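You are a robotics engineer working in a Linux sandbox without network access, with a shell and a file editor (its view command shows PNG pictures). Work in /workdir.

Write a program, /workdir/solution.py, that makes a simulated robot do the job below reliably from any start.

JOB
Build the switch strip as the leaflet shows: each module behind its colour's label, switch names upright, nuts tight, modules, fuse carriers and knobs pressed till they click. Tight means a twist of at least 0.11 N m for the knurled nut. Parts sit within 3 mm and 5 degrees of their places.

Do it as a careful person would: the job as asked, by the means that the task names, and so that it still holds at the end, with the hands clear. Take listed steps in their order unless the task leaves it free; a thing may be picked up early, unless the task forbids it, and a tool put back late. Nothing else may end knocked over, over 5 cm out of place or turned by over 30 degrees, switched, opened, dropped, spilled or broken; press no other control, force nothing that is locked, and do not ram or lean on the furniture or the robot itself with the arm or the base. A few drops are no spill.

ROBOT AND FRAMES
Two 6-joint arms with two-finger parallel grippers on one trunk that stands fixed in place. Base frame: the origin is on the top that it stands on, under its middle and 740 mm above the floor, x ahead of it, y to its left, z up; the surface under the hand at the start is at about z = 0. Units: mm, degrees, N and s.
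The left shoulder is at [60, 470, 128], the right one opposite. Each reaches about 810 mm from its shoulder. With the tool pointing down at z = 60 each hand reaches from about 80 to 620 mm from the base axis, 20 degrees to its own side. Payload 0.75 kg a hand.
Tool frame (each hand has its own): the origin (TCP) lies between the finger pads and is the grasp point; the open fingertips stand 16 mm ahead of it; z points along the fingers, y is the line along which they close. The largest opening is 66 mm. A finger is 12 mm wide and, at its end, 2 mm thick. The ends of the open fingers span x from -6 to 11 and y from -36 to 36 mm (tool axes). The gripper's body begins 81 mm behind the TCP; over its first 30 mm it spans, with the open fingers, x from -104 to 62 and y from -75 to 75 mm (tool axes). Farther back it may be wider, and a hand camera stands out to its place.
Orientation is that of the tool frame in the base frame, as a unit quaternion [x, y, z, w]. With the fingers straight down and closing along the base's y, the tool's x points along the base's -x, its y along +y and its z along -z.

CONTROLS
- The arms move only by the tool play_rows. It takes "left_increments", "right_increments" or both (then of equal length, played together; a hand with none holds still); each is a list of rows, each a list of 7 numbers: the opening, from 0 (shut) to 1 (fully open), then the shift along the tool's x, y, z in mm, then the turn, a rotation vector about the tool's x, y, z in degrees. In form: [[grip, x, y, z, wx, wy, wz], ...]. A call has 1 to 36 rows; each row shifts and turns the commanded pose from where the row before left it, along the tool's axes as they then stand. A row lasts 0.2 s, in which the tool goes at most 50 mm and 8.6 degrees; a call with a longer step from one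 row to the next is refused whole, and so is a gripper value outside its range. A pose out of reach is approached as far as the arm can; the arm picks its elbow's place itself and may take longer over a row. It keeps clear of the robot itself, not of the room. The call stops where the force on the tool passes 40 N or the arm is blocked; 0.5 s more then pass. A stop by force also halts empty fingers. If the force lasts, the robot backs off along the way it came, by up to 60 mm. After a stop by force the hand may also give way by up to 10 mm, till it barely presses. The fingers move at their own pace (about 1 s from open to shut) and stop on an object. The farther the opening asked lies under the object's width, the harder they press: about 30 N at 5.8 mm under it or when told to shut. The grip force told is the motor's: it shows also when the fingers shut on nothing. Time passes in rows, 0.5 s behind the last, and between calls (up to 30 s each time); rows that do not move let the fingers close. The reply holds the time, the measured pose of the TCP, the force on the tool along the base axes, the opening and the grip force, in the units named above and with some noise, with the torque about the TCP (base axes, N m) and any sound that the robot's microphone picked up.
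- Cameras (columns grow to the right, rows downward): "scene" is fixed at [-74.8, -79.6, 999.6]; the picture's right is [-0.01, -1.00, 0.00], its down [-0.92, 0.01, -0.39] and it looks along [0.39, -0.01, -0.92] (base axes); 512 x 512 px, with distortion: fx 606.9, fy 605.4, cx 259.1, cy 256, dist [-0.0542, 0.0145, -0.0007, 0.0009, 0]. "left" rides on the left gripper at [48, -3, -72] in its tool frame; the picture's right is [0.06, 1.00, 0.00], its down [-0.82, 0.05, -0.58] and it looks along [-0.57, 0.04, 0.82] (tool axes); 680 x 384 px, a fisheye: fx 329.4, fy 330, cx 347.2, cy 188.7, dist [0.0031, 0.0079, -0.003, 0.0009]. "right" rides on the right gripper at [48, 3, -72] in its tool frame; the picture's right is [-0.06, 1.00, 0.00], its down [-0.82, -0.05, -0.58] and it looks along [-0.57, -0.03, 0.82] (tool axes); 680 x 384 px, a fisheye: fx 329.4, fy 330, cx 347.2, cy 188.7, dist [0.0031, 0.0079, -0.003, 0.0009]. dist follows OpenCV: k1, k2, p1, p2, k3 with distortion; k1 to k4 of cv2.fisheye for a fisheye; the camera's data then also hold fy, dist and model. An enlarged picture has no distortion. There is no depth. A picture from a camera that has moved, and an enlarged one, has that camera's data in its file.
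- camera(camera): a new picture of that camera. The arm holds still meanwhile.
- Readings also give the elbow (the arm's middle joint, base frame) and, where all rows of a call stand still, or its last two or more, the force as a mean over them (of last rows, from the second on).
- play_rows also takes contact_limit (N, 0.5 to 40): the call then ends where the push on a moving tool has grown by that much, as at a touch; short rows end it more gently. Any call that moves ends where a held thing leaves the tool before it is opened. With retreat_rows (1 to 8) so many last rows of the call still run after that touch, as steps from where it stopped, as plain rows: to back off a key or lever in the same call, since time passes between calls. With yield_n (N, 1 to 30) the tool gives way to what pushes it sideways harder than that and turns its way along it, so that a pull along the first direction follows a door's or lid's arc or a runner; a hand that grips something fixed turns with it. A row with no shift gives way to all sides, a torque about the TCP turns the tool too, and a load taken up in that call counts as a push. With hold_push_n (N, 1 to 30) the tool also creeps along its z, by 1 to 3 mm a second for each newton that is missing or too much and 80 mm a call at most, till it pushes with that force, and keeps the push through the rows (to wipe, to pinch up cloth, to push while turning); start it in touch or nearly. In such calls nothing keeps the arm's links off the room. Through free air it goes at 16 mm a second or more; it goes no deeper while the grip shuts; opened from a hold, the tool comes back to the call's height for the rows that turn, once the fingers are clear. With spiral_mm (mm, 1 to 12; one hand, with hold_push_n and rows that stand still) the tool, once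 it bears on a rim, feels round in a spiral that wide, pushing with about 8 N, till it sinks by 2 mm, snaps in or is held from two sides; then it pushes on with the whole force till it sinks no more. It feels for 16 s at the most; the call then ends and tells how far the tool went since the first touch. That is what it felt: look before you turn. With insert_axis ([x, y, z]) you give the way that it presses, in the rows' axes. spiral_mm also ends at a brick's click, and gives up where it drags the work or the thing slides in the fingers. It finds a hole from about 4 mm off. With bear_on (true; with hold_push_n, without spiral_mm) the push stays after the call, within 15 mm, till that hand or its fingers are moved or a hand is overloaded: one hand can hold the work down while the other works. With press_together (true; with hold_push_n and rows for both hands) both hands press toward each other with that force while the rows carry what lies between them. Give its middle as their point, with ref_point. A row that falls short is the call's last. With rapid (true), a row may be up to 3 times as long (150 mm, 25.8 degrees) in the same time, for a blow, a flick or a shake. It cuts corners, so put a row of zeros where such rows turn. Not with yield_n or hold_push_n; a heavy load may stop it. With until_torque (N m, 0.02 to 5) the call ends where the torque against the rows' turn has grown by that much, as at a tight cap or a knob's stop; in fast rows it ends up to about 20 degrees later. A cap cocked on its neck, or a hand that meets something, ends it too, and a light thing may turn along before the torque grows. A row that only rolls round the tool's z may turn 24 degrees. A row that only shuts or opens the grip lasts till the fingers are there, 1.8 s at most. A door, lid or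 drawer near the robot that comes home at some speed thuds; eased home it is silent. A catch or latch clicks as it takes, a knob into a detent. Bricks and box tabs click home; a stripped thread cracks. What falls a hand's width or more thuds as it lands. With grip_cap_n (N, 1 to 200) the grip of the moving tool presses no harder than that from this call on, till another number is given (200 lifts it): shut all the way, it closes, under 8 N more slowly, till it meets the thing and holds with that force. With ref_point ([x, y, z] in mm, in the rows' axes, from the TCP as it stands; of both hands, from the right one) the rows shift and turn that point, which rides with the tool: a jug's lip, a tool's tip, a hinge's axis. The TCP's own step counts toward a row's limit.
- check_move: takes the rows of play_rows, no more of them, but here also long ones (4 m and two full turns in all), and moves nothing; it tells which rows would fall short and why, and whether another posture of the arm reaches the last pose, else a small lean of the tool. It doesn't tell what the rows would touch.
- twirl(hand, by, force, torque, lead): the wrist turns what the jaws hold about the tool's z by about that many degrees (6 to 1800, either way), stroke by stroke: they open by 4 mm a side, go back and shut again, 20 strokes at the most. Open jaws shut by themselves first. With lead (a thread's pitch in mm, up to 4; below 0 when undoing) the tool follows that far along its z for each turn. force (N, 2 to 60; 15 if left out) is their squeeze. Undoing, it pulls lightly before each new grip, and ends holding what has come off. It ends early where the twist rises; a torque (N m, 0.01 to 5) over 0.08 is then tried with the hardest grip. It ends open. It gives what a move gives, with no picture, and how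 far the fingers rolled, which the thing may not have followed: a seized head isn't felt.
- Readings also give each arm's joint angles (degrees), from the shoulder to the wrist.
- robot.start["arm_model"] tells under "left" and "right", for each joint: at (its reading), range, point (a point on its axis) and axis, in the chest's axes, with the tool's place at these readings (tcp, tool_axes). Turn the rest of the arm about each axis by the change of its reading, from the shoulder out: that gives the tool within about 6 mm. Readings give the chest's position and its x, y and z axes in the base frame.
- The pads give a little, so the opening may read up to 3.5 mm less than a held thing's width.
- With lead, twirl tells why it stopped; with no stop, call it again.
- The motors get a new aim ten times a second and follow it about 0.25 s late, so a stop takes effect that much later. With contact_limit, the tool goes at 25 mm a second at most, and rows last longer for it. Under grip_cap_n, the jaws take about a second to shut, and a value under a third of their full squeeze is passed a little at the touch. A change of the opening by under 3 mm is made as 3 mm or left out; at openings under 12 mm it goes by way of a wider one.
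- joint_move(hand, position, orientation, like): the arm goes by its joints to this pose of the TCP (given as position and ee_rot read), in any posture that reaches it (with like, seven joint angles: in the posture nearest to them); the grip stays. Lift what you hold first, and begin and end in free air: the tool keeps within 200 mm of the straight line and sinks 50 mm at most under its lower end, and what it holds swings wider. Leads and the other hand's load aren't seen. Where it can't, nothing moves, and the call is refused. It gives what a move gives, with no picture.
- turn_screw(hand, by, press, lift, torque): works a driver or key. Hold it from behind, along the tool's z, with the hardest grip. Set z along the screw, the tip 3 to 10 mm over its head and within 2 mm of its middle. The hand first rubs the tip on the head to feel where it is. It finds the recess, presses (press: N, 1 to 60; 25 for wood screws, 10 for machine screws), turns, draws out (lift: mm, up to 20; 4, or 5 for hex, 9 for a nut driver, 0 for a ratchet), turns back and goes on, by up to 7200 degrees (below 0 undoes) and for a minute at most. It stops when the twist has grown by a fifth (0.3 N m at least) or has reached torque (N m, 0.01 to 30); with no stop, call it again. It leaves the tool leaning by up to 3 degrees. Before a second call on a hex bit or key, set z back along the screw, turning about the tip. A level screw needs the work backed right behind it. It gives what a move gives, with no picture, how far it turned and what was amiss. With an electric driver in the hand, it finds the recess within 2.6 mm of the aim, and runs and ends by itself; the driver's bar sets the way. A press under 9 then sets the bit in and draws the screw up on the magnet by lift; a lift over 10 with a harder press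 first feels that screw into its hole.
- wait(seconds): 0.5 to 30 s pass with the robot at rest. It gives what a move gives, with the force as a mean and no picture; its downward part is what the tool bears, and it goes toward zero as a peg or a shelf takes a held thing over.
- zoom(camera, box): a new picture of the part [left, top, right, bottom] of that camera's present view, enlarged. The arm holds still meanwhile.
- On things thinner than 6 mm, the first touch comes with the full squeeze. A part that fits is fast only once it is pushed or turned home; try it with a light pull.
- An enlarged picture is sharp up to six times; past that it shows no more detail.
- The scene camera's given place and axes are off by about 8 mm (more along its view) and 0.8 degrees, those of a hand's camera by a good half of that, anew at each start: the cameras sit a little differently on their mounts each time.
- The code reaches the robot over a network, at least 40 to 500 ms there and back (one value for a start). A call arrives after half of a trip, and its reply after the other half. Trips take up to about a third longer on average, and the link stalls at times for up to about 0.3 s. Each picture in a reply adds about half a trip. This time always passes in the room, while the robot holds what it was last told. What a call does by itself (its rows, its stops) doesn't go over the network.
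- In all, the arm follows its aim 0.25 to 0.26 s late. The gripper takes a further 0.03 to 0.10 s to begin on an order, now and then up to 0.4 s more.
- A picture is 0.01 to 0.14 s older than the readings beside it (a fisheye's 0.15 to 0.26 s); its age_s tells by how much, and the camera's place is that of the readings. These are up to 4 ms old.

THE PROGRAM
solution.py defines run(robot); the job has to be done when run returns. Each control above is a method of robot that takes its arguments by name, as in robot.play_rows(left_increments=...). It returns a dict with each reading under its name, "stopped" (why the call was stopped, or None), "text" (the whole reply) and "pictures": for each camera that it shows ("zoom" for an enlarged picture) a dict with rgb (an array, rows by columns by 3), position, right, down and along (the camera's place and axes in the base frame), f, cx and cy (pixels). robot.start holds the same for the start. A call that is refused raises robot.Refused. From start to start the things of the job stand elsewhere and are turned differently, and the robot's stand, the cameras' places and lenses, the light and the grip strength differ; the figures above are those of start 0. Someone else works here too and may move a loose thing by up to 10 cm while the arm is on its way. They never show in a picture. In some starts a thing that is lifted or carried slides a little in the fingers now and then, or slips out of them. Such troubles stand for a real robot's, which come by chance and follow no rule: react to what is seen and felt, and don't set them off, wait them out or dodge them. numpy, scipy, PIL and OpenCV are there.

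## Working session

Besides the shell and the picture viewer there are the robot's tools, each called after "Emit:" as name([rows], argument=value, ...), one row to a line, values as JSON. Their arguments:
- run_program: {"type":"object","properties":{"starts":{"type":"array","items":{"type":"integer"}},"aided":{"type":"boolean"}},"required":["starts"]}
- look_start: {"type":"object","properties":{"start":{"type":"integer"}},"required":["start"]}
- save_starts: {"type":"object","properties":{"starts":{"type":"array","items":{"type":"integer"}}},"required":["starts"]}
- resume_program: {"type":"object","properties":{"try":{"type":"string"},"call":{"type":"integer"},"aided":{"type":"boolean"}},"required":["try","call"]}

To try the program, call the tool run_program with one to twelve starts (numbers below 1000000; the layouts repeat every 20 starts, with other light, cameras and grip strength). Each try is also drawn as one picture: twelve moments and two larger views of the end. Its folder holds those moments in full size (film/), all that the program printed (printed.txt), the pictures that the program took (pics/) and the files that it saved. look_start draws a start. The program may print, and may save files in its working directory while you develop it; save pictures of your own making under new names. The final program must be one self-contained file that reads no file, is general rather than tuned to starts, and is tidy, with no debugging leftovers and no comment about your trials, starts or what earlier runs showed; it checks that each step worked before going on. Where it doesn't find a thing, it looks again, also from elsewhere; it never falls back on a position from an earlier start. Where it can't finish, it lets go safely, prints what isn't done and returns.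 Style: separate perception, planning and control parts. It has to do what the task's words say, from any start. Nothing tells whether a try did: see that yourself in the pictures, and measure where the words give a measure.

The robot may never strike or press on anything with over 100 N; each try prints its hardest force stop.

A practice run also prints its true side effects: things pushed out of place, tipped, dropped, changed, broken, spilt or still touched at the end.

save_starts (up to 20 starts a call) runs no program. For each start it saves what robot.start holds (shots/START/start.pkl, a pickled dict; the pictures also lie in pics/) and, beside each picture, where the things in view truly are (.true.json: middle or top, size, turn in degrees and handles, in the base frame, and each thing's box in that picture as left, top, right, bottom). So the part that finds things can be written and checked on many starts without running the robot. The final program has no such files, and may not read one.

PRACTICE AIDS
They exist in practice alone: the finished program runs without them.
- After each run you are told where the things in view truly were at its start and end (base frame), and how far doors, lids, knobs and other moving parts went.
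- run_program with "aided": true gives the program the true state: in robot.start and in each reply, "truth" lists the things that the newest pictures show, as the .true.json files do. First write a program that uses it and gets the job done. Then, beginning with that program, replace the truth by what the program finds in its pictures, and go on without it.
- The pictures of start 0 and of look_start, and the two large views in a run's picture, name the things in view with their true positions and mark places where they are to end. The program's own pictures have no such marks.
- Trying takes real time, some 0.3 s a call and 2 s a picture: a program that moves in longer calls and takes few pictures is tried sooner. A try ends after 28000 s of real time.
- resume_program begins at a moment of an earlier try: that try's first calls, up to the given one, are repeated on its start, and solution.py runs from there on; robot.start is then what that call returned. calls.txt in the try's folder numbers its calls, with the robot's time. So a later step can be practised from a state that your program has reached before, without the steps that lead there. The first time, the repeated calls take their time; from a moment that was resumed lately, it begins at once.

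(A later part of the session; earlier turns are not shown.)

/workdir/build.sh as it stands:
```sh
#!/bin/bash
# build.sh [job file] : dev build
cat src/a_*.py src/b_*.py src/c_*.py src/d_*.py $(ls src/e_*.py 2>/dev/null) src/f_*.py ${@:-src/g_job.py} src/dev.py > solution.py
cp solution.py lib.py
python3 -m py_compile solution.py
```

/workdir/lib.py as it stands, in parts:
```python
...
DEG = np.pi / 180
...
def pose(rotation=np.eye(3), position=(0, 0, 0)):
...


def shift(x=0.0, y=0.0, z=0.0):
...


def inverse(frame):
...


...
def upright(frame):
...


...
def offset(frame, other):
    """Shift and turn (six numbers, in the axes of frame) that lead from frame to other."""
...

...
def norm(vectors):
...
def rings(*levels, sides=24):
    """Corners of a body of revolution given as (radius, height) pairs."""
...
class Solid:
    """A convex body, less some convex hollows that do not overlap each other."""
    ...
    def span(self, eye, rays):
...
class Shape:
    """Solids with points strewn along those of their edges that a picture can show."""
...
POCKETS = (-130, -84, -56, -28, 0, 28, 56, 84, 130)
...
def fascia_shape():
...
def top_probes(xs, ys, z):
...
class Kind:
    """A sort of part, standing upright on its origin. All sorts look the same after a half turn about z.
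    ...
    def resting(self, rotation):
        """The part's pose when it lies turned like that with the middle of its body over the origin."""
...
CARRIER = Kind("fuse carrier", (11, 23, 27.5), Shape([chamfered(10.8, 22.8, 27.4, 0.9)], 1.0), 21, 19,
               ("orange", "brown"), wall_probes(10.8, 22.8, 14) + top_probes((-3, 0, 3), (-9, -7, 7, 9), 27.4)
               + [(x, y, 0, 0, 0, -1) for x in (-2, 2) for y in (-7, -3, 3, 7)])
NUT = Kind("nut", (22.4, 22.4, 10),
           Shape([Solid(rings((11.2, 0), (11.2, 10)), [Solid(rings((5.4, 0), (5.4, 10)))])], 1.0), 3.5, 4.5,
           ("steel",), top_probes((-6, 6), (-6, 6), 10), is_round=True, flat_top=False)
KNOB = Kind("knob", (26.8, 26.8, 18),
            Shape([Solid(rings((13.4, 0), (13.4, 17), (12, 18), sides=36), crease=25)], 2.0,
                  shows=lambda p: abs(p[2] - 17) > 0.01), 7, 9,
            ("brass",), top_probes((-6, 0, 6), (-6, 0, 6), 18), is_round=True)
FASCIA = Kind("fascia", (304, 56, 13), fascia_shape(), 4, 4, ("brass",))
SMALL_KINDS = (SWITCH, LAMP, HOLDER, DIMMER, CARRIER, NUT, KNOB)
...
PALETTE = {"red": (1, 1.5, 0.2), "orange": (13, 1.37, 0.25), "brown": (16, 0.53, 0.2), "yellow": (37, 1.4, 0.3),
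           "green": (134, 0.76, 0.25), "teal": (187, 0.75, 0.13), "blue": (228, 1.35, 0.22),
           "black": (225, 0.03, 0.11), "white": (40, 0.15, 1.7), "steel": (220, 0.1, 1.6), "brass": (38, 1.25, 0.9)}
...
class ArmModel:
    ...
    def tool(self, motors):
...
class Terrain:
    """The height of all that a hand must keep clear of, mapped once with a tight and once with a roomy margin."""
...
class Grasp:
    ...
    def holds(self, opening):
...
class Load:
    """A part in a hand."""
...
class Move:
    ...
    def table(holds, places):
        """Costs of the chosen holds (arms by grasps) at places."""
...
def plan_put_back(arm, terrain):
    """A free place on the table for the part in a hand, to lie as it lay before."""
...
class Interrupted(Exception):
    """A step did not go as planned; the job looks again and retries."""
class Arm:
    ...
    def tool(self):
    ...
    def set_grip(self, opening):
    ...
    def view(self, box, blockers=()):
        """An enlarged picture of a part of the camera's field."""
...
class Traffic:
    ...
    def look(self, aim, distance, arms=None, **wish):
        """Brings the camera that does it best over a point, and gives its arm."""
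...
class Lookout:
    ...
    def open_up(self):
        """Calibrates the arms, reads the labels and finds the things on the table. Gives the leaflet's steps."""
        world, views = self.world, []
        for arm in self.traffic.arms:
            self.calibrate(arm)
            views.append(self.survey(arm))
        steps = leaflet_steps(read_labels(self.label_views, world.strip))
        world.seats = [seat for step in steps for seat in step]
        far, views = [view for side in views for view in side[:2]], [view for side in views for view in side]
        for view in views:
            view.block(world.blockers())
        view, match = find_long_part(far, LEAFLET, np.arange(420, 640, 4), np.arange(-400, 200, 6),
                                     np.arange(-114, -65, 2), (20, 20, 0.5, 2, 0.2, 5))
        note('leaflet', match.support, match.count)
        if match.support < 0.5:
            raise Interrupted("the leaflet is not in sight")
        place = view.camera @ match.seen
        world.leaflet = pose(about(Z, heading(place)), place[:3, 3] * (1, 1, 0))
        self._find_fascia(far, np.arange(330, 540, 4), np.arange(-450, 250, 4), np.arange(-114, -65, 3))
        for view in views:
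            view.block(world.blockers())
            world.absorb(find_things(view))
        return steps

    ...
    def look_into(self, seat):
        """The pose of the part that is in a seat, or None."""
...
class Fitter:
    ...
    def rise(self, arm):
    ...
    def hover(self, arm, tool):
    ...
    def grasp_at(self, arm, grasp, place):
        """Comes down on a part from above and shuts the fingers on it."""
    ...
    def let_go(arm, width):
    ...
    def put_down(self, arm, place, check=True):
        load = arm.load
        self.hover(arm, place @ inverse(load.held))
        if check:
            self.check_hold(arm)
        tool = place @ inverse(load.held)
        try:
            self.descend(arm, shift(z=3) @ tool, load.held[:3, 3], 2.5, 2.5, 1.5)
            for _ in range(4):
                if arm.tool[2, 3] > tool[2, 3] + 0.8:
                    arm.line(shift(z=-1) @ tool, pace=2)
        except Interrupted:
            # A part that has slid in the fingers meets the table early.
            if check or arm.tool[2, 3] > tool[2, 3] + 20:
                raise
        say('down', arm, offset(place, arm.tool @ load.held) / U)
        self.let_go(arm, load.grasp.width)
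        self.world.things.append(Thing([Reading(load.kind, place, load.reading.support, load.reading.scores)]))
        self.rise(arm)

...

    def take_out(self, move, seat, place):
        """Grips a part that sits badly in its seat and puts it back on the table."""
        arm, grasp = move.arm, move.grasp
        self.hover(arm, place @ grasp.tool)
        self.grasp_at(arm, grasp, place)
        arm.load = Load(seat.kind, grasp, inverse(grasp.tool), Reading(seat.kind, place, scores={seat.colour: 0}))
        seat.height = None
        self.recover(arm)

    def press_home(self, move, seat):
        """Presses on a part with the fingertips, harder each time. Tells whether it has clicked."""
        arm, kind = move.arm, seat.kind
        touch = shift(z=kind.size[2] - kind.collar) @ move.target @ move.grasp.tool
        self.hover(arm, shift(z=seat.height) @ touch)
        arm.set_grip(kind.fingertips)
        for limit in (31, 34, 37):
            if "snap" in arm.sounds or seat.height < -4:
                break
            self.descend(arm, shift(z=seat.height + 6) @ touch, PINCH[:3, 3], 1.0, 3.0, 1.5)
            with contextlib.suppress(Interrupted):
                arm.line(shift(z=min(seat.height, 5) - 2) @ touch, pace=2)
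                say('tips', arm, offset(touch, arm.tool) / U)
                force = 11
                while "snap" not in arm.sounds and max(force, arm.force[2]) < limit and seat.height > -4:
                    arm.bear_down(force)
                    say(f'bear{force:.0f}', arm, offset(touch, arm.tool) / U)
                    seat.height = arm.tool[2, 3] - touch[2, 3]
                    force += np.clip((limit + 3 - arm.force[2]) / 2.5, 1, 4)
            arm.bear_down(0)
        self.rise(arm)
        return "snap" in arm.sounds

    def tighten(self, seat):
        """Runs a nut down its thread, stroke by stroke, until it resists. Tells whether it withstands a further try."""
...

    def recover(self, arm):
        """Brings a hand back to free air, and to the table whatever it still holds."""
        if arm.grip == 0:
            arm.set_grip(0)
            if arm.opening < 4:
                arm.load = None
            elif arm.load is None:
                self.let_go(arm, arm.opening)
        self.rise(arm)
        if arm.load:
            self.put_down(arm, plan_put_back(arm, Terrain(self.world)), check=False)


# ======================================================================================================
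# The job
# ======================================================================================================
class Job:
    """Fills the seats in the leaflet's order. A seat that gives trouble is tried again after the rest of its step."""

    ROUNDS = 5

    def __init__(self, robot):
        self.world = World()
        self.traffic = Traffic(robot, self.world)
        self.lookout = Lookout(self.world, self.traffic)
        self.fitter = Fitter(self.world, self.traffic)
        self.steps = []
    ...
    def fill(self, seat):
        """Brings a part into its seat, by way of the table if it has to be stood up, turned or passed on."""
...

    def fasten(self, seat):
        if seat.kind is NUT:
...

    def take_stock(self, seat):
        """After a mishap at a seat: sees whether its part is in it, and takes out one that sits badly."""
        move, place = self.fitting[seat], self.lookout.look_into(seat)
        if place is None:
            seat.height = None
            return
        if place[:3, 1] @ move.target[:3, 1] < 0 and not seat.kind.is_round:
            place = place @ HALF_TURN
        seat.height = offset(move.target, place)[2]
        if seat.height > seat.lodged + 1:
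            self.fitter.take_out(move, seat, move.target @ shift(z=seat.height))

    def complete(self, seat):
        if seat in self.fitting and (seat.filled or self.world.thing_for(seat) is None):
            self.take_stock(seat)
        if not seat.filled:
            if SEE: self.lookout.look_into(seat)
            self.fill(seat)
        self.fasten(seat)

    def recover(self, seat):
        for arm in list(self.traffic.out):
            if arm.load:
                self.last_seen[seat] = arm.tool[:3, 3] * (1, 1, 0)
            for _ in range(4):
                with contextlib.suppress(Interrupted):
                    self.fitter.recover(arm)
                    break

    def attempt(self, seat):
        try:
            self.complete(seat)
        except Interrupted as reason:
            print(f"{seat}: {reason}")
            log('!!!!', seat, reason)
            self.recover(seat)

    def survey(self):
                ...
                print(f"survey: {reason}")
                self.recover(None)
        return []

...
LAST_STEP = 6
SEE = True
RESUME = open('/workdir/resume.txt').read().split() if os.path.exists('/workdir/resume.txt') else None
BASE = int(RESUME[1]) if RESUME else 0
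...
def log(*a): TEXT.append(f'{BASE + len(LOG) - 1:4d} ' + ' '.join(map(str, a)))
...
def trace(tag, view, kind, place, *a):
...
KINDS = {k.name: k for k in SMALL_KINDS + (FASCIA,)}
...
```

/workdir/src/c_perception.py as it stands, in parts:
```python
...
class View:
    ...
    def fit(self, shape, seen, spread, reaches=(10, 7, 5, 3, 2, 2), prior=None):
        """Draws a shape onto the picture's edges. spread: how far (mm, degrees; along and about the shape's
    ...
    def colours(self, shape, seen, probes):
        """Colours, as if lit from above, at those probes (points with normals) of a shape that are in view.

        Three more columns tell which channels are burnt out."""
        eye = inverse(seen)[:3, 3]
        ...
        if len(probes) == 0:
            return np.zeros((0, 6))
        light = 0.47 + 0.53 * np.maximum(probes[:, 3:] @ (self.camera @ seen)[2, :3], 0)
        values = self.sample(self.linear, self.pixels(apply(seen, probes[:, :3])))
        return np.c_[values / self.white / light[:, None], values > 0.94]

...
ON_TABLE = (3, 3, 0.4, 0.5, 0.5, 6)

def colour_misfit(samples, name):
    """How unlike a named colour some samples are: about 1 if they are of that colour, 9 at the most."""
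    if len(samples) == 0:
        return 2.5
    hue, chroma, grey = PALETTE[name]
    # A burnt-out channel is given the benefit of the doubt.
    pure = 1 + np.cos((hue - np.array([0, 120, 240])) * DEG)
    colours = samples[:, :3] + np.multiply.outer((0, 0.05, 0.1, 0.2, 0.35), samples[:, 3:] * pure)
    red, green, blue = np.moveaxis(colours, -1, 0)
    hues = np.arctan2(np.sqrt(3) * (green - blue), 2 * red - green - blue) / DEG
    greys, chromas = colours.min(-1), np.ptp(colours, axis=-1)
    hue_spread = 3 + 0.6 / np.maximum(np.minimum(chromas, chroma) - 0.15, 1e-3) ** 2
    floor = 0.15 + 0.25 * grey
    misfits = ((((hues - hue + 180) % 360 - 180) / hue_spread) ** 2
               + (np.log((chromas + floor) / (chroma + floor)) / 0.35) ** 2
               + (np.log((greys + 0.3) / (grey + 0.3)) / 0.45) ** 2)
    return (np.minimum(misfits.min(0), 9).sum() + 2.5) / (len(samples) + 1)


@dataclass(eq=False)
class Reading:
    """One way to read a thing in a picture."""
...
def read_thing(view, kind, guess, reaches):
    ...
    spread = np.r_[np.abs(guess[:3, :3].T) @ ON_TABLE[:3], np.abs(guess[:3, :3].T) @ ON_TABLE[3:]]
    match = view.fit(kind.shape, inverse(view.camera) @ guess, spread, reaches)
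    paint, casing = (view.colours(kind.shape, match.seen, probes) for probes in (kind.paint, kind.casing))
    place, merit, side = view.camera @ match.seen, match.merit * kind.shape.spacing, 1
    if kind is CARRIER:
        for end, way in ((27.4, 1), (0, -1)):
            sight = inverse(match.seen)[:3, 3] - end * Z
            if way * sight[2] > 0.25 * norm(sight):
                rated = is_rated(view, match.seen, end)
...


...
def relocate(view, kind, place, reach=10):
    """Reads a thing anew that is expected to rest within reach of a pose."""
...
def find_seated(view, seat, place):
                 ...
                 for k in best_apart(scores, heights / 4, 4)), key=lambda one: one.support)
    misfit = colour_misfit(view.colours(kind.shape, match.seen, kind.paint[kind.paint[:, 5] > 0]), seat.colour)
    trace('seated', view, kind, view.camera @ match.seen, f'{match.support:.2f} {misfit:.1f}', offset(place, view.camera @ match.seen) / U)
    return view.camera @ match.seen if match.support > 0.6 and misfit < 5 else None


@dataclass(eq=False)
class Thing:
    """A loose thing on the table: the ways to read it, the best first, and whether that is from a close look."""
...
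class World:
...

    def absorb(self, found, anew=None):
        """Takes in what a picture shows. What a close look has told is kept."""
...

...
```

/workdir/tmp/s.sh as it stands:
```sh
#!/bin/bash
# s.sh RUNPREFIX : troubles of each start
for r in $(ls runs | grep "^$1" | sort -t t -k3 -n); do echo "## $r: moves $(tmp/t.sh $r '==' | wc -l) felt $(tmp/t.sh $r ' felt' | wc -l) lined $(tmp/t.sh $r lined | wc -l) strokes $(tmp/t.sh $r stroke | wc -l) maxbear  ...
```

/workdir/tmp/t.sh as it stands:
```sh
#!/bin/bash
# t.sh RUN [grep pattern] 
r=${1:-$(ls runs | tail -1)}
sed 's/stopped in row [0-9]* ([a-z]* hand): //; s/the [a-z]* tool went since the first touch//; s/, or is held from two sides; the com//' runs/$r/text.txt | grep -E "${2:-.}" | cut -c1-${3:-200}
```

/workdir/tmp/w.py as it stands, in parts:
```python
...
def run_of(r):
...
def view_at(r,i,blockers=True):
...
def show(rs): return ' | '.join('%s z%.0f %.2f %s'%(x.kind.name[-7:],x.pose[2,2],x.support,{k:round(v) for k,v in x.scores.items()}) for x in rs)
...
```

```bash
cd /workdir && python3 - <<'E'
from tmp.ed import *
span(P,'''def colour_misfit(samples, name):''','''@dataclass(eq=False)
class Reading''','''def colour_misfit(samples, name):
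    """How unlike a named colour some samples are: about 1 if they are of that colour, 9 at the most."""
    if len(samples) == 0:
        return 2.5
    hue, chroma, grey = PALETTE[name]
    red, green, blue, burnt = samples.T
    hues, greys = np.arctan2(np.sqrt(3) * (green - blue), 2 * red - green - blue) / DEG, samples[:, :3].min(1)
    chromas = np.ptp(samples[:, :3], axis=1)
    hue_spread = 3 + 12 * burnt + 0.6 / np.maximum(np.minimum(chromas, chroma) - 0.15, 1e-3) ** 2
    floor = 0.15 + 0.25 * grey
    misfits = ((((hues - hue + 180) % 360 - 180) / hue_spread) ** 2
               + (np.log((np.maximum(chromas, 0.8 * chroma * burnt) + floor) / (chroma + floor)) / 0.35) ** 2
               + (np.log((greys + 0.3) / (grey + 0.3)) / 0.45) ** 2)
    return (np.minimum(misfits, 9).sum() + 2.5) / (len(samples) + 1)


''')
sub(P,"Three more columns tell which channels are burnt out.","A fourth column tells whether a channel is burnt out, which shifts the hue and pales the colour.")
sub(P,"return np.zeros((0, 6))","return np.zeros((0, 4))")
sub(P,"values > 0.94]","values.max(1) > 0.94]")
E
./build.sh && python3 -m tmp.k1 030_start4 030_start5 030_start6 030_start7 030_start8 | cut -c1-60; cat > tmp/k3.py <<'E'
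from tmp.w import *
both=Shape([Solid(rings((13.4, 0), (13.4, 17), (12, 18), sides=36), crease=25)], 2.0)
rng=np.random.default_rng(0)
for r in sys.argv[1:]:
    L,N=run_of(r)
    for n in N:
        if n[1] in('relocate','held') and n[2]=='knob': i,cam,pl=n[0],n[3],n[4]
        elif n[1]=='inspect' and n[7] and n[7][0][0][0]=='knob': i,cam,pl=n[0],n[3],n[7][0][0][1]
        else: continue
        v,job,arm=view_at(r,i,n[1]=='inspect'); out=[]
        for sh in (KNOB.shape,both):
            m=v.fit(sh,inverse(cam)@pl,ON_TABLE,(3,2,2))
            ok=np.mean([norm((cam@v.fit(sh,inverse(cam)@shift(1.3*np.cos(a),1.3*np.sin(a))@pl,ON_TABLE,(9,5,3,2)).seen)[:2,3]-pl[:2,3])<0.5 for a in np.arange(8)*.785])
            out.append('%.2f n%d ok%.1f %s'%(m.support,m.count,ok,offset(pl,cam@m.seen)[:3]))
        print(r,i,n[1],*out)
E
python3 -m tmp.k3 030_start4 030_start5 030_start6 030_start7 030_start8
```

```text
030_start4 607 sup 1.00 n 36 misfit 0.8 score 78 [2.07, 1.83
030_start4 738 sup 1.00 n 36 misfit 0.6 score 82 [2.17, 1.73
030_start5 411 sup 1.00 n 32 misfit 2.0 score 55 [2.98, 2.13
030_start5 1148 sup 1.00 n 36 misfit 0.4 score 85 [2.08, 1.5
030_start5 1184 sup 1.00 n 34 misfit 0.8 score 75 [2.37, 1.7
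030_start5 1191 sup 1.00 n 36 misfit 0.8 score 78 [2.37, 1.7
030_start5 1198 sup 1.00 n 33 misfit 0.9 score 73 [2.38, 1.7
030_start5 1203 sup 1.00 n 34 misfit 0.8 score 76 [2.4, 1.76
030_start5 1220 sup 1.00 n 36 misfit 0.5 score 83 [2.47, 1.8
030_start6 146 sup 0.98 n 36 misfit 0.7 score 78 [1.6, 1.47,
030_start6 595 sup 1.00 n 36 misfit 0.6 score 82 [2.21, 1.78
030_start7 172 sup 1.00 n 36 misfit 1.0 score 75 [1.71, 1.62
030_start7 384 sup 1.00 n 36 misfit 1.2 score 71 [2.3, 1.91,
030_start7 571 sup 0.99 n 36 misfit 1.0 score 75 [1.83, 1.7,
030_start7 825 sup 1.00 n 36 misfit 1.1 score 74 [1.66, 1.6,
030_start7 833 sup 0.99 n 36 misfit 1.9 score 60 [1.89, 1.61
030_start8 328 sup 1.00 n 36 misfit 0.3 score 86 [2.16, 1.7,
030_start8 843 sup 1.00 n 36 misfit 1.6 score 66 [1.92, 1.86
030_start8 857 sup 1.00 n 36 misfit 0.9 score 76 [2.01, 1.81
030_start4 607 inspect 1.00 n36 ok0.2 [-0. -0.  0.] 0.94 n72 ok0.0 [-0.   0.   0.1]
030_start4 738 inspect 1.00 n36 ok0.5 [-0.  0.  0.] 0.89 n72 ok0.2 [0. 0. 0.]
030_start4 823 relocate 0.78 n66 ok0.5 [ 0.1  0.  -0.1] 0.81 n102 ok0.5 [-0.   0.  -0.1]
030_start4 831 held 0.97 n43 ok0.4 [ 0. -0.  0.] 0.81 n67 ok0.1 [ 0. -0. -0.]
030_start4 858 relocate 0.86 n67 ok0.6 [-0. -0.  0.] 0.83 n103 ok0.1 [-0. -0.  0.]
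030_start4 875 held 0.88 n46 ok0.6 [ 0.  0. -0.] 0.79 n70 ok0.0 [ 0.  0. -0.]
030_start5 411 inspect 1.00 n32 ok0.4 [ 0.  -0.  -0.1] 0.91 n62 ok0.2 [-0.  0. -0.]
030_start5 1148 inspect 1.00 n36 ok0.5 [-0.  -0.  -0.1] 0.95 n72 ok0.0 [ 0. -0.  0.]
030_start5 1150 relocate 0.53 n67 ok0.4 [-0.  -0.  -0.1] 0.52 n102 ok0.1 [ 0. -0. -0.]
030_start5 1155 relocate 0.84 n66 ok0.6 [ 0.1 -0.  -0.2] 0.84 n103 ok0.4 [ 0.  -0.  -0.1]
030_start5 1163 held 0.93 n44 ok0.6 [-0. -0.  0.] 0.77 n67 ok0.0 [ 0. -0. -0.]
030_start5 1184 inspect 1.00 n34 ok0.4 [-0. -0. -0.] 0.91 n64 ok0.1 [ 0. -0.  0.]
030_start5 1186 relocate 0.34 n67 ok0.1 [0. 0. 0.] 0.27 n103 ok0.1 [0. 0. 0.]
030_start5 1191 inspect 1.00 n36 ok0.4 [-0. -0. -0.] 0.91 n66 ok0.1 [ 0. -0.  0.]
030_start5 1193 relocate 0.46 n66 ok0.4 [-0.  -0.  -0.1] 0.51 n102 ok0.1 [ 0.   0.  -0.1]
030_start5 1198 inspect 1.00 n33 ok0.5 [ 0. -0.  0.] 0.90 n63 ok0.1 [-0.  -0.   0.1]
030_start5 1203 inspect 1.00 n34 ok0.6 [-0.  0. -0.] 0.90 n64 ok0.1 [-0.  0.  0.]
030_start5 1205 relocate 0.77 n68 ok0.8 [ 0.  0. -0.] 0.67 n104 ok0.5 [-0.   0.  -0.1]
030_start5 1213 held 0.90 n50 ok1.0 [ 0. -0. -0.] 0.75 n70 ok0.8 [ 0.  0. -0.]
030_start5 1220 inspect 1.00 n36 ok0.4 [-0. -0.  0.] 0.91 n72 ok0.1 [-0.  -0.   0.1]
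030_start5 1222 relocate 0.83 n66 ok0.9 [ 0.1 -0.  -0.1] 0.81 n102 ok0.4 [-0.   0.  -0.1]
030_start5 1229 held 0.88 n42 ok0.9 [ 0.  0. -0.] 0.77 n64 ok0.0 [ 0.  0. -0.]
030_start6 146 inspect 0.99 n36 ok0.2 [0.  0.  0.2] 0.94 n72 ok0.0 [-0.   0.   0.2]
030_start6 595 inspect 1.00 n36 ok0.5 [ 0.  -0.   0.1] 0.95 n72 ok0.1 [ 0. -0.  0.]
030_start6 814 relocate 0.79 n67 ok0.4 [ 0.   0.  -0.2] 0.78 n103 ok0.4 [ 0.1 -0.  -0.3]
030_start6 822 held 0.94 n43 ok0.6 [ 0. -0. -0.] 0.79 n66 ok0.0 [ 0.   0.  -0.1]
030_start6 847 relocate 0.76 n67 ok0.8 [ 0.1  0.  -0.3] 0.74 n102 ok0.4 [ 0.  -0.  -0.1]
030_start6 854 held 0.92 n41 ok0.8 [ 0. -0. -0.] 0.78 n65 ok0.1 [ 0.   0.  -0.1]
030_start7 384 inspect 1.00 n36 ok0.1 [-0. -0. -0.] 0.94 n72 ok0.0 [ 0. -0. -0.]
030_start7 571 inspect 1.00 n36 ok0.5 [ 0.  -0.   0.1] 0.93 n72 ok0.1 [0.  0.  0.1]
030_start7 799 relocate 0.80 n67 ok0.4 [ 0.1 -0.  -0.2] 0.79 n102 ok0.4 [-0.1  0.  -0.2]
030_start7 833 inspect 1.00 n36 ok0.1 [ 0.   0.  -0.1] 0.95 n72 ok0.0 [ 0.  -0.  -0.1]
030_start7 835 relocate 0.92 n67 ok0.8 [-0.   0.1 -0.1] 0.88 n103 ok0.1 [-0.   0.  -0.1]
030_start7 843 held 0.87 n48 ok0.9 [ 0.  0. -0.] 0.64 n70 ok0.4 [ 0.  0. -0.]
030_start7 862 relocate 0.59 n67 ok0.4 [-0. -0. -0.] 0.62 n103 ok0.1 [ 0.1 -0.  -0. ]
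030_start7 871 held 0.89 n43 ok1.0 [ 0. -0.  0.] 0.62 n66 ok0.6 [ 0. -0.  0.]
030_start8 328 inspect 1.00 n36 ok0.2 [-0.  0.  0.] 0.93 n72 ok0.0 [-0.   0.   0.1]
030_start8 814 relocate 0.92 n67 ok0.8 [ 0.   0.1 -0.1] 0.88 n103 ok0.2 [ 0.   0.  -0.1]
030_start8 822 held 0.88 n43 ok0.6 [ 0.  -0.1  0.2] 0.63 n65 ok0.1 [ 0.  -0.   0.1]
030_start8 857 inspect 1.00 n36 ok0.5 [-0. -0.  0.] 0.92 n72 ok0.2 [ 0. -0.  0.]
030_start8 859 relocate 0.77 n66 ok0.8 [-0.   0.  -0.1] 0.77 n103 ok0.6 [-0.1  0.  -0.1]
030_start8 868 held 0.90 n44 ok0.2 [-0.  0.  0.] 0.78 n66 ok0.0 [-0.  0. -0.]
```

```bash
cd /workdir && python3 - <<'E'
from tmp.ed import *
sub(P,'''    match = view.fit(kind.shape, inverse(view.camera) @ guess, spread, reaches)
    paint,''','''    match = view.fit(kind.shape, inverse(view.camera) @ guess, spread, reaches)
    if kind is KNOB and upright(guess) and 0.2 < match.support < 0.9:
        # Its chamfer shows two rings close together, and one side may have caught the wrong one.
        jolts = pose(position=rings((1.2, 0), sides=6))
        match = max(match, *(view.fit(kind.shape, match.seen @ jolt, spread, (3, 2, 2)) for jolt in jolts),
                    key=lambda one: one.support)
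    paint,''')
E
./build.sh && python3 -m tmp.k2 | tail -6; python3 -m tmp.i2 029_start1 029_start2 029_start3 030_start4 030_start5 030_start6 030_start7 030_start8 030_start9
```

```text
[ 257. -201.    9.] knob z1 1.00 {'brass': 76}
9 carrier z0 0.24 {'orange': -91, 'brown': -91} [ 256.8 -215.     5.4]
9 carrier z-0 0.25 {'orange': -91, 'brown': -91} [ 256.9 -187.5    5.4]
9 nut z1 0.14 {'steel': -106} [ 256.8 -202.6    0. ]
9 knob z1 1.00 {'brass': 76} [ 257. -201.   -0.]
9 knob z-1 0.35 {'brass': -20} [ 255.9 -200.    18. ]
029_start2 483 GHOST [467.3 184.    5.6] carrier z0 0.57 {'orange': 28, 'brown': -37}
030_start4 492 GHOST [ 381.9 -138.9   11.3] nut z0 0.67 {'steel': 39}
030_start4 492 GHOST [ 382.4 -110.7   11.3] nut z0 0.62 {'steel': 37}
030_start4 492 GHOST [383.3 -56.3  11.3] nut z0 0.60 {'steel': 36}
030_start6 397 [] white pilot lamp 0 ot lamp z1 0.47 {'white': 42} |  holder z-1 0.48 {'orange': 5, 'brown': 5}
240 views 194 s
```

```bash
cd /workdir && for r in 030_start4 030_start5 030_start6 030_start7 030_start8 030_start9; do tmp/t.sh $r 'seated' 110 | awk '{print $1,$3,$4,$7}' | tr '\n' ';'; echo; done; ls runs | tail -12
```

```text
53 0.23 8.5 -0.4;82 0.23 8.5 2.8;136 0.23 8.5 -0.7;188 0.24 8.5 -3.5;220 0.29 8.3 0.4;260 0.25 8.3 0.7;314 0.22 8.3 -0.2;380 0.23 2.4 -0.1;413 0.33 8.3 -3.4;470 0.59 2.5 -1.;486 0.56 2.5 0.1;534 0.74 5.7 -0.6;566 0.53 5.5 0.7;638 0.16 7.7 2.;734 0.16 7.7 -0.1;821 0.12 5.5 -1.;856 0.18 5.3 -0.7;
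53 0.23 8.5 3.9;83 0.25 8.5 0.5;136 0.25 8.5 -3.4;190 0.20 8.5 5.8;240 0.30 8.3 0.4;291 0.22 8.3 0.3;367 0.22 8.2 0.3;439 0.33 1.7 -3.5;502 0.33 8.3 -3.3;573 0.65 2.5 -1.1;612 0.52 4.9 -0.1;674 0.52 6.5 0.2;750 0.17 7.7 2.6;844 0.18 7.7 0.;948 0.75 5.6 0.4;1021 0.54 4.6 -0.1;1096 0.55 4.7 -0.3;1146 0.23 4.7 -0.1;1153 0.19 4.9 -1.7;1182 0.18 5.0 -1.;1189 0.12 4.3 2.7;1196 0.19 5.0 -1.5;1201 0.18 5.0 -1.7;
52 0.25 8.5 0.2;86 0.25 8.5 -3.3;124 0.25 8.5 -3.8;180 0.24 8.5 -3.5;230 0.29 8.3 -3.3;239 0.20 8.3 0.9;316 0.22 7.9 -0.4;365 0.27 6.7 0.7;372 0.29 8.3 0.3;431 0.28 2.5 0.9;485 0.34 8.2 0.5;540 0.56 2.5 -0.8;564 0.56 5.4 -1.6;593 0.50 6.5 2.1;634 0.19 7.7 0.;726 0.16 7.7 0.;812 0.14 5.4 -1.;845 0.18 5.1 -0.1;
53 0.25 8.5 0.5;83 0.24 8.5 0.2;134 0.25 8.5 0.5;166 0.18 8.5 -0.;201 0.29 8.3 0.5;248 0.21 8.3 0.1;294 0.23 8.3 -3.5;363 0.35 0.4 0.;411 0.33 8.3 -3.5;462 0.60 2.5 -1.7;503 0.57 5.4 0.1;567 0.54 4.6 -0.2;615 0.15 7.7 14.8;709 0.17 7.7 0.;797 0.19 5.2 -1.8;809 0.17 4.5 -1.1;860 0.21 5.2 -0.;
53 0.25 8.5 0.2;98 0.25 8.5 0.1;126 0.25 8.5 -3.6;181 0.24 8.5 -3.8;232 0.22 8.5 0.2;287 0.32 6.1 0.3;358 0.22 8.3 0.1;412 0.23 8.2 -0.3;457 0.33 1.9 -3.5;504 0.33 8.3 -3.3;557 0.60 2.5 -0.5;579 0.53 4.6 -0.2;605 0.54 4.8 0.8;632 0.15 7.7 14.8;727 0.17 7.7 1.8;812 0.17 4.4 -0.1;841 0.21 5.0 0.;
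52 0.25 8.5 0.2;84 0.23 8.5 -3.7;136 0.23 8.5 -0.;173 0.25 8.5 -3.6;224 0.34 6.3 0.1;286 0.21 8.3 0.2;341 0.23 8.3 0.;410 0.32 1.7 -4.2;440 0.33 8.3 -3.5;490 0.59 2.5 -0.8;513 0.53 5.0 -1.2;
028_start20
029_start1
029_start2
029_start3
030_start4
030_start5
030_start6
030_start7
030_start8
030_start9
031_start9
032_start9
```

```bash
cd /workdir && for r in 029_start1 029_start2 029_start3; do tmp/t.sh $r 'seated' 110 | awk '{print $1,$3,$4}' | tr '\n' ';'; echo; done; python3 -m tmp.v 030_start4:534 030_start5:948 030_start5:573 030_start6:593 $(tmp/t.sh 029_start1 seated | sed -n '10,13p' | awk '{printf "029_start1:%s ",$1}')
```

```text
108 0.83 4.6;160 0.80 4.8;211 0.84 4.8;263 0.86 2.1;337 0.71 2.7;386 0.91 4.0;435 0.95 2.0;488 0.81 0.4;536 0.81 1.0;576 0.90 2.5;604 0.99 0.8;673 0.94 0.5;770 0.79 1.0;920 0.86 1.0;950 0.91 2.6;981 0.84 2.8;
87 0.84 4.7;140 0.81 5.5;199 0.82 3.0;231 0.83 1.5;283 0.67 1.8;351 0.96 4.1;428 0.95 1.2;481 0.80 0.6;535 0.78 0.9;575 0.89 2.5;629 0.98 1.0;658 0.94 0.3;750 0.90 0.6;839 0.84 0.7;871 0.93 2.0;900 0.87 2.1;
83 0.82 4.7;139 0.81 8.5;192 0.83 3.4;285 0.85 1.8;335 0.74 2.8;394 0.96 6.4;444 0.95 1.3;513 0.80 0.9;516 0.80 0.7;522 0.80 0.8;528 0.79 0.8;534 0.79 0.7;
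```

View /workdir/tmp/a.png

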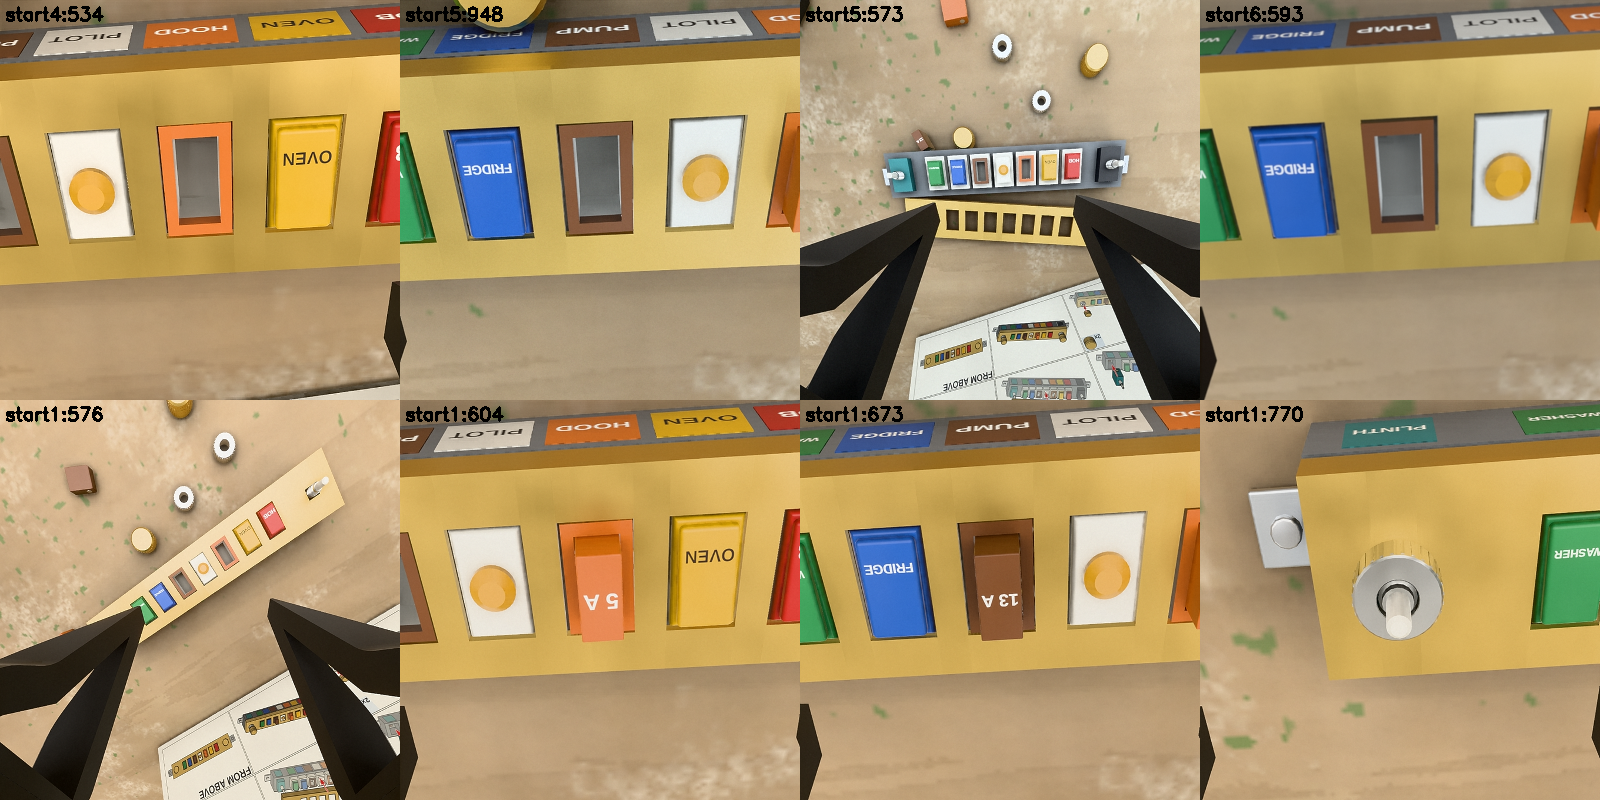

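```bash
cd /workdir && tmp/s.sh 030; tmp/s.sh 029; cat tmp/l.py; for r in 029_start1 029_start2; do tmp/t.sh $r 'seated' 110 | sed -n '10,16p'; done; grep -l -i -E "slip|slid|left the" runs/0{29,30}*/calls.txt; cat > tmp/slip.py <<'E'
from tmp.w import *
import re
for r in sys.argv[1:]:
    L,N=run_of(r)
    for i,l in enumerate(L):
        if l[0]=='play_rows' and 'refused' not in l[2] and (l[2].get('stopped') and 'torque' not in l[2]['stopped'] and 'spiral' not in l[2]['stopped'] and 'first touch' not in l[2]['stopped'] and not l[1].get('spiral_mm') or 'thud' in str(l[2].get('heard'))):
            s='left' if 'left_increments' in l[1] else 'right'
            print(r,i,len(l[1][s+'_increments']),np.array(L[i-1][2].get(s+'_position',[0])),'->',np.array(l[2][s+'_position']),l[2].get('stopped'),l[2].get('heard'))
E
python3 -m tmp.slip 029_start{1,2,3} 030_start{4,5,6,7,8,9} | cut -c1-230
```

```text
## 030_start4: moves 27 felt 15 lined 16 strokes 18 maxbear bear19 
 482 !!!! brass fascia at +0 mm the held thing left the tool; the commanded pose is now the measured one
 486 search brass fascia at +0 mm
## 030_start5: moves 37 felt 15 lined 16 strokes 20 maxbear bear19 
 676 search brown fuse carrier at +28 mm
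 747 !!!! brown fuse carrier at +28 mm it is nowhere to be seen
 948 search brown fuse carrier at +28 mm
1017 !!!! brown fuse carrier at +28 mm it is nowhere to be seen
1021 search brown fuse carrier at +28 mm
1092 !!!! brown fuse carrier at +28 mm it is nowhere to be seen
1096 search brown fuse carrier at +28 mm
1150 !!!! brass knob at -130 mm it is no longer where it was
1186 !!!! brass knob at -130 mm it is no longer where it was
1193 !!!! brass knob at -130 mm it is no longer where it was
1198 !!!! brass knob at -130 mm no free way
## 030_start6: moves 26 felt 16 lined 17 strokes 18 maxbear bear19 
 235 !!!! white pilot lamp at +0 mm no free way
 368 !!!! white pilot lamp at +0 mm no free way
## 030_start7: moves 28 felt 14 lined 16 strokes 18 maxbear bear19 
 805 !!!! brass knob at -130 mm the held thing left the tool; the commanded pose is now the measured one
 809 search brass knob at +130 mm
## 030_start8: moves 28 felt 14 lined 16 strokes 18 maxbear bear19 
 122 !!!! yellow switch at -56 mm it is no longer where it was
 843 search brass knob at +130 mm
## 030_start9: moves 21 felt 14 lined 12 strokes 0 maxbear bear21 
 593 !!!! orange fuse carrier at -28 mm refused: row 1 steps farther than a row can; nothing moved
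 598 !!!! brown fuse carrier at +28 mm refused: row 2 steps farther than a row can; nothing moved
 603 !!!! steel nut at -130 mm refused: row 2 steps farther than a row can; nothing moved
 608 !!!! steel nut at +130 mm refused: row 2 steps farther than a row can; nothing moved
 613 !!!! orange fuse carrier at -28 mm refused: row 2 steps farther than a row can; nothing moved
 618 !!!! brown fuse carrier at +28 mm refused: row 2 steps farther than a row can; nothing moved
 623 !!!! steel nut at -130 mm refused: row 2 steps farther than a row can; nothing moved
 628 !!!! steel nut at +130 mm refused: row 2 steps farther than a row can; nothing moved
 633 !!!! orange fuse carrier at -28 mm refused: row 2 steps farther than a row can; nothing moved
 638 !!!! brown fuse carrier at +28 mm refused: row 2 steps farther than a row can; nothing moved
 643 !!!! steel nut at -130 mm refused: row 2 steps farther than a row can; nothing moved
 648 !!!! steel nut at +130 mm refused: row 2 steps farther than a row can; nothing moved
 653 !!!! orange fuse carrier at -28 mm refused: row 2 steps farther than a row can; nothing moved
 658 !!!! brown fuse carrier at +28 mm refused: row 2 steps farther than a row can; nothing moved
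 663 !!!! steel nut at -130 mm refused: row 2 steps farther than a row can; nothing moved
 668 !!!! steel nut at +130 mm refused: row 2 steps farther than a row can; nothing moved
 673 !!!! orange fuse carrier at -28 mm refused: row 2 steps farther than a row can; nothing moved
 678 !!!! brown fuse carrier at +28 mm refused: row 2 steps farther than a row can; nothing moved
 683 !!!! steel nut at -130 mm refused: row 2 steps farther than a row can; nothing moved
 688 !!!! steel nut at +130 mm refused: row 2 steps farther than a row can; nothing moved
## 029_start1: moves 31 felt 15 lined 16 strokes 22 maxbear bear15 
 641 search brown fuse carrier at +28 mm
 681 !!!! steel nut at -130 mm it is no longer where it was
 770 search steel nut at -130 mm
## 029_start2: moves 27 felt 14 lined 16 strokes 18 maxbear bear19 
 575 search orange fuse carrier at -28 mm
## 029_start3: moves 18 felt 8 lined 9 strokes 0 maxbear bear15 
 221 !!!! green switch at +84 mm no free way
 463 !!!! black dimmer at -130 mm out of reach
 519 !!!! black dimmer at -130 mm out of reach
 525 !!!! black dimmer at -130 mm out of reach
 531 !!!! black dimmer at -130 mm out of reach
 537 !!!! black dimmer at -130 mm out of reach
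import pickle,sys,numpy as np
np.set_printoptions(precision=1,suppress=True,linewidth=200)
L,N=pickle.load(open(f'runs/{sys.argv[1]}/log.pkl','rb'))
base=int(sys.argv[4]) if len(sys.argv)>4 else 0
for i in range(int(sys.argv[2])-base,int(sys.argv[3])-base+1):
    n,kw,r=L[i]
    if n!='play_rows': print(i+base,n); continue
    s='left' if 'left_increments' in kw else 'right'; rows=np.array(kw[s+'_increments'])
    if 'refused' in r: print(i+base,'refused',r['refused'][:150]); continue
    print(i+base,s[0],len(rows),'g%.0f'%(rows[-1,0]*66),rows[:,1:].sum(0),'->',np.array(r[s+'_position']),'j',np.array(r[s+'_joint angles'])[[0,1,3,4,5,6]].round().astype(int),'F',np.array(r[s+'_ft_force']).round().astype(int),'op',r[s+'_opening'],(r['stopped'] or '')[:80],r.get('heard') or '')
 576 seated 0.90 2.5 [ 0.4  0.3  1.2 -0.3 -0.3  0.1]
 604 seated 0.99 0.8 [-0.1 -1.2  1.5 -0.8 -0.5  0.1]
 673 seated 0.94 0.5 [ 0.  -0.9  0.5 -0.7 -0.1  0.1]
 770 seated 0.79 1.0 [ 0.3 -0.2  0.1  1.5 -1.2  0.2]
 920 seated 0.86 1.0 [-0.1  0.7 -2.7  0.6 -0.1  0. ]
 950 seated 0.91 2.6 [-0.3  0.1 -0.3  0.1 -0.2 -0. ]
 981 seated 0.84 2.8 [ 0.  -0.  -0.2 -0.2 -0.   0. ]
 575 seated 0.89 2.5 [-0.5 -0.4  1.1 -0.2 -0.4 -0.3]
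 629 seated 0.98 1.0 [ 0.2 -0.9  1.1 -0.4 -0.3  0.6]
 658 seated 0.94 0.3 [ 0.2 -0.6  0.9 -0.2 -0.3 -0.6]
 750 seated 0.90 0.6 [ 0.2  0.6 -2.4 -0.5  0.5  0.3]
 839 seated 0.84 0.7 [-0.   0.4 -1.8 -0.   0.3 -0.2]
 871 seated 0.93 2.0 [ 0.1 -0.3 -0.3  0.6 -0.2  0. ]
 900 seated 0.87 2.1 [ 0.1 -0.1 -0.2  0.2  0.1 -0. ]
029_start1 872 35 [355.5  36.4  61.7] -> [367.5  41.   65. ] stopped in row 32 (left hand): the held thing left the tool; the commanded pose is now the measured one None
030_start4 482 25 [ 362.7 -148.1   62.4] -> [ 360.7 -137.6  141.4] stopped in row 7 (right hand): the held thing left the tool; the commanded pose is now the measured one None
030_start5 936 35 [ 297.9 -278.7   65.1] -> [ 305.  -292.2   65.1] stopped in row 8 (right hand): the held thing left the tool; the commanded pose is now the measured one None
030_start7 784 35 [ 298.  -281.3   65.4] -> [ 294.8 -268.7   66.9] stopped in row 32 (right hand): the held thing left the tool; the commanded pose is now the measured one None
030_start7 805 3 [ 159.6 -125.5   19.9] -> [ 159.1 -124.    40.8] stopped in row 3 (right hand): the held thing left the tool; the commanded pose is now the measured one None
030_start9 591 4 [306.2 -82.4  71.7] -> [306.2 -82.2  71.3] stopped in row 4 (right hand): the force on the tool passed its limit at 40 N (the readings are from after the stop); the commanded pose is now the measured one None
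```

```bash
cd /workdir && python3 - <<'E'
from tmp.ed import *
sub(K,'''FASCIA = Kind("fascia", (304, 56, 13), fascia_shape(), 4, 4, ("brass",))''','''FASCIA = Kind("fascia", (304, 56, 13), fascia_shape(), 4, 4, ("brass",), top_probes(POCKETS, (-24, 24), 13))''')
span(P,'''    misfit = colour_misfit(view.colours(kind.shape, match.seen, kind.paint[kind''','''@dataclass(eq=False)
class Thing''','''    misfit = colour_misfit(view.colours(kind.shape, match.seen, kind.paint[kind.paint[:, 5] > 0]), seat.colour)
    trace('seated', view, kind, view.camera @ match.seen, f'{match.support:.2f} {misfit:.1f}', offset(place, view.camera @ match.seen) / U)
    # An empty holder and the bare frame have much the outline of what goes there, but not its colour.
    return view.camera @ match.seen if match.support > 0.5 and (misfit < 3.7 or kind not in (CARRIER, FASCIA)) else None


''')
E
./build.sh; cat > tmp/k4.py <<'E'
from tmp.w import *
for r in sys.argv[1:]:
    L,N=run_of(r)
    for n in N:
        if n[1]=='seated' and n[2] in('fascia','fuse carrier'):
            v,job,arm=view_at(r,n[0],False); k=KINDS[n[2]]; c=v.colours(k.shape,inverse(n[3])@n[4],k.paint[k.paint[:,5]>0])
            print(r,n[0],n[2],[round(float(colour_misfit(c,x)),1) for x in k.colours],np.median(c,0).round(2).tolist())
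        if n[1]=='relocate' and n[2]=='fascia':
            v,job,arm=view_at(r,n[0],False); print('  reloc',show([relocate(v,FASCIA,n[4])]))
E
python3 -m tmp.k4 029_start{1,2} 030_start{4,5,6,7,8,9}
```

```text
  reloc fascia z1 0.87 {'brass': 557}
  reloc fascia z1 0.91 {'brass': 589}
029_start1 576 fascia [0.9] [1.79, 1.44, 0.86, 0.0]
029_start1 604 fuse carrier [0.8, 8.5] [2.13, 0.7, 0.27, 0.0]
029_start1 673 fuse carrier [4.2, 0.5] [0.7, 0.26, 0.09, 0.0]
  reloc fascia z1 0.79 {'brass': 275}
  reloc fascia z1 0.89 {'brass': 554}
029_start2 575 fascia [0.4] [2.03, 1.53, 0.7, 0.0]
029_start2 629 fuse carrier [1.0, 8.5] [2.26, 0.73, 0.26, 0.0]
029_start2 658 fuse carrier [3.8, 0.3] [0.76, 0.32, 0.16, 0.0]
030_start4 470 fascia [8.7] [0.39, 0.43, 0.47, 0.0]
  reloc fascia z1 0.82 {'brass': 348}
030_start4 486 fascia [8.7] [0.41, 0.45, 0.49, 0.0]
  reloc fascia z1 0.80 {'brass': 316}
  reloc fascia z1 0.58 {'brass': 207}
030_start4 534 fuse carrier [5.7, 6.4] [0.6, 0.43, 0.25, 0.0]
030_start4 566 fuse carrier [7.4, 5.5] [0.53, 0.37, 0.23, 0.0]
030_start5 573 fascia [8.7] [0.39, 0.43, 0.49, 0.0]
  reloc fascia z1 0.79 {'brass': 292}
  reloc fascia z1 0.89 {'brass': 547}
030_start5 612 fuse carrier [4.9, 8.4] [1.39, 0.58, 0.31, 0.0]
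030_start5 674 fuse carrier [7.3, 6.5] [0.57, 0.36, 0.33, 0.0]
030_start5 948 fuse carrier [7.3, 5.6] [0.34, 0.32, 0.22, 0.0]
030_start5 1021 fuse carrier [7.1, 4.6] [0.42, 0.34, 0.24, 0.0]
030_start5 1096 fuse carrier [7.3, 4.7] [0.38, 0.33, 0.23, 0.0]
030_start6 540 fascia [8.6] [0.49, 0.53, 0.6, 0.0]
  reloc fascia z1 0.89 {'brass': 548}
030_start6 564 fuse carrier [5.4, 7.0] [0.74, 0.47, 0.27, 0.0]
030_start6 593 fuse carrier [7.6, 6.5] [0.57, 0.5, 0.34, 0.0]
030_start7 462 fascia [8.7] [0.43, 0.47, 0.52, 0.0]
  reloc fascia z1 0.86 {'brass': 496}
  reloc fascia z1 0.90 {'brass': 549}
030_start7 503 fuse carrier [5.1, 6.3] [0.65, 0.45, 0.3, 0.0]
030_start7 567 fuse carrier [6.8, 4.6] [0.56, 0.3, 0.2, 0.0]
030_start8 557 fascia [8.6] [0.57, 0.62, 0.69, 0.0]
  reloc fascia z1 0.93 {'brass': 623}
030_start8 579 fuse carrier [4.6, 6.5] [0.94, 0.47, 0.34, 0.0]
030_start8 605 fuse carrier [7.4, 4.8] [0.48, 0.32, 0.22, 0.0]
030_start9 490 fascia [8.6] [0.59, 0.64, 0.71, 0.0]
  reloc fascia z1 0.90 {'brass': 546}
030_start9 513 fuse carrier [5.0, 8.4] [1.34, 0.61, 0.3, 0.0]
```

```bash
cd /workdir && python3 - <<'E'
from tmp.ed import *
sub(P,"(misfit < 3.7 or kind","(misfit < 3 or kind")
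span(C,'''    def take_out(self''','''    def press_home(''','''    def take_out(self, move, seat):
        """Grips a part that sits badly in its seat and puts it back on the table."""
        arm, grasp, place = move.arm, move.grasp, move.target @ shift(z=max(seat.height, 0))
        self.hover(arm, place @ grasp.tool)
        self.grasp_at(arm, grasp, place)
        arm.load = Load(seat.kind, grasp, inverse(grasp.tool), Reading(seat.kind, place, scores={seat.colour: 0}))
        seat.height = None
        self.recover(arm)

''')
span(C,'''    def recover(self, arm):''',None,'''    def recover(self, arm):
        """Brings a hand back to free air, and to the table whatever it still holds."""
        if arm.grip == 0:
            arm.set_grip(0)
            if arm.load is None:
                self.let_go(arm, arm.opening)
            elif arm.opening < 4:
                self.world.expect(arm.load.reading, arm.load.kind.resting(arm.load.reading.pose[:3, :3]), arm.tool[:2, 3])
                arm.load = None
        self.rise(arm)
        if arm.load:
            self.put_down(arm, plan_put_back(arm, Terrain(self.world)), check=False)


''')
sub(C,'''                self.world.expect(arm.load.reading, arm.load.kind.resting(arm.load.reading.pose[:3, :3]), arm.tool[:2, 3])
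                arm.load = None
''','''                reading, arm.load = arm.load.reading, None
                self.world.expect(reading, shift(*arm.tool[:2, 3]) @ reading.kind.resting(reading.pose[:3, :3]))
''')
sub(C,'''        self.world.things.append(Thing([Reading(load.kind, place, load.reading.support, load.reading.scores)]))
''','''        self.world.expect(load.reading, place)
''')
sub(P,'''    def absorb(self, found, anew=None):''','''    def expect(self, reading, place):
        """Notes where a thing that has left the fingers should now lie."""
        self.things.append(Thing([Reading(reading.kind, place, reading.support, reading.scores)]))

    def absorb(self, found, anew=None):''')
span(G,'''    def fasten(self, seat):''','''    def attempt(self''','''    def take_stock(self, seat):
        """Sees whether a seat's part is in it, and takes out one that sits too high."""
        move, place = self.fitting[seat], self.lookout.look_into(seat)
        seat.height = None if place is None else max(offset(move.target, place)[2], 0)
        if seat.filled and seat.height > seat.lodged + 2:
            self.fitter.take_out(move, seat)

    def fasten(self, seat):
        """Presses a part till it clicks, tightens a nut, or sees that the fascia lies flat."""
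        if seat.kind is FASCIA:
            self.take_stock(seat)
            if not seat.filled:
                raise Interrupted("it does not lie flat")
        elif seat.kind is NUT:
            if not self.fitter.tighten(seat):
                raise Interrupted("it does not come tight")
        elif not self.fitter.press_home(self.fitting[seat], seat):
            # Only the right part, the right way up, clicks: this one needs another look.
            self.fitter.take_out(self.fitting[seat], seat)
            raise Interrupted("it does not click")
        seat.fast, seat.height = True, 0.0

    def complete(self, seat):
        if seat in self.fitting:
            self.take_stock(seat)
        if not seat.filled:
            self.fill(seat)
        self.fasten(seat)

    def recover(self):
        for arm in list(self.traffic.out):
            for _ in range(4):
                with contextlib.suppress(Interrupted):
                    self.fitter.recover(arm)
                    break

''')
sub(G,'''        try:
            self.complete(seat)''','''        for arm in self.traffic.arms:
            arm.sounds = ""
        try:
            self.complete(seat)''')
sub(G,"self.recover(seat)","self.recover()")
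sub(G,"self.recover(None)","self.recover()")
sub(G,"ROUNDS = 5","ROUNDS = 8")
sub(DEV,"SEE = True\n","")
E
grep -n "sounds" src/*.py
```

```text
src/f_control.py:25:        self.sounds = ""
src/f_control.py:45:        self.sounds += str(reply.get("heard") or "")
src/f_control.py:499:        arm.sounds = ""
src/f_control.py:522:            if "snap" in arm.sounds or seat.height < -4:
src/f_control.py:529:                while "snap" not in arm.sounds and max(force, arm.force[2]) < limit and seat.height > -4:
src/f_control.py:536:        return "snap" in arm.sounds
src/g_job.py:109:            arm.sounds = ""
```

```bash
cd /workdir && ./build.sh && ls resume.txt 2>/dev/null
```

```text
(no output)
```

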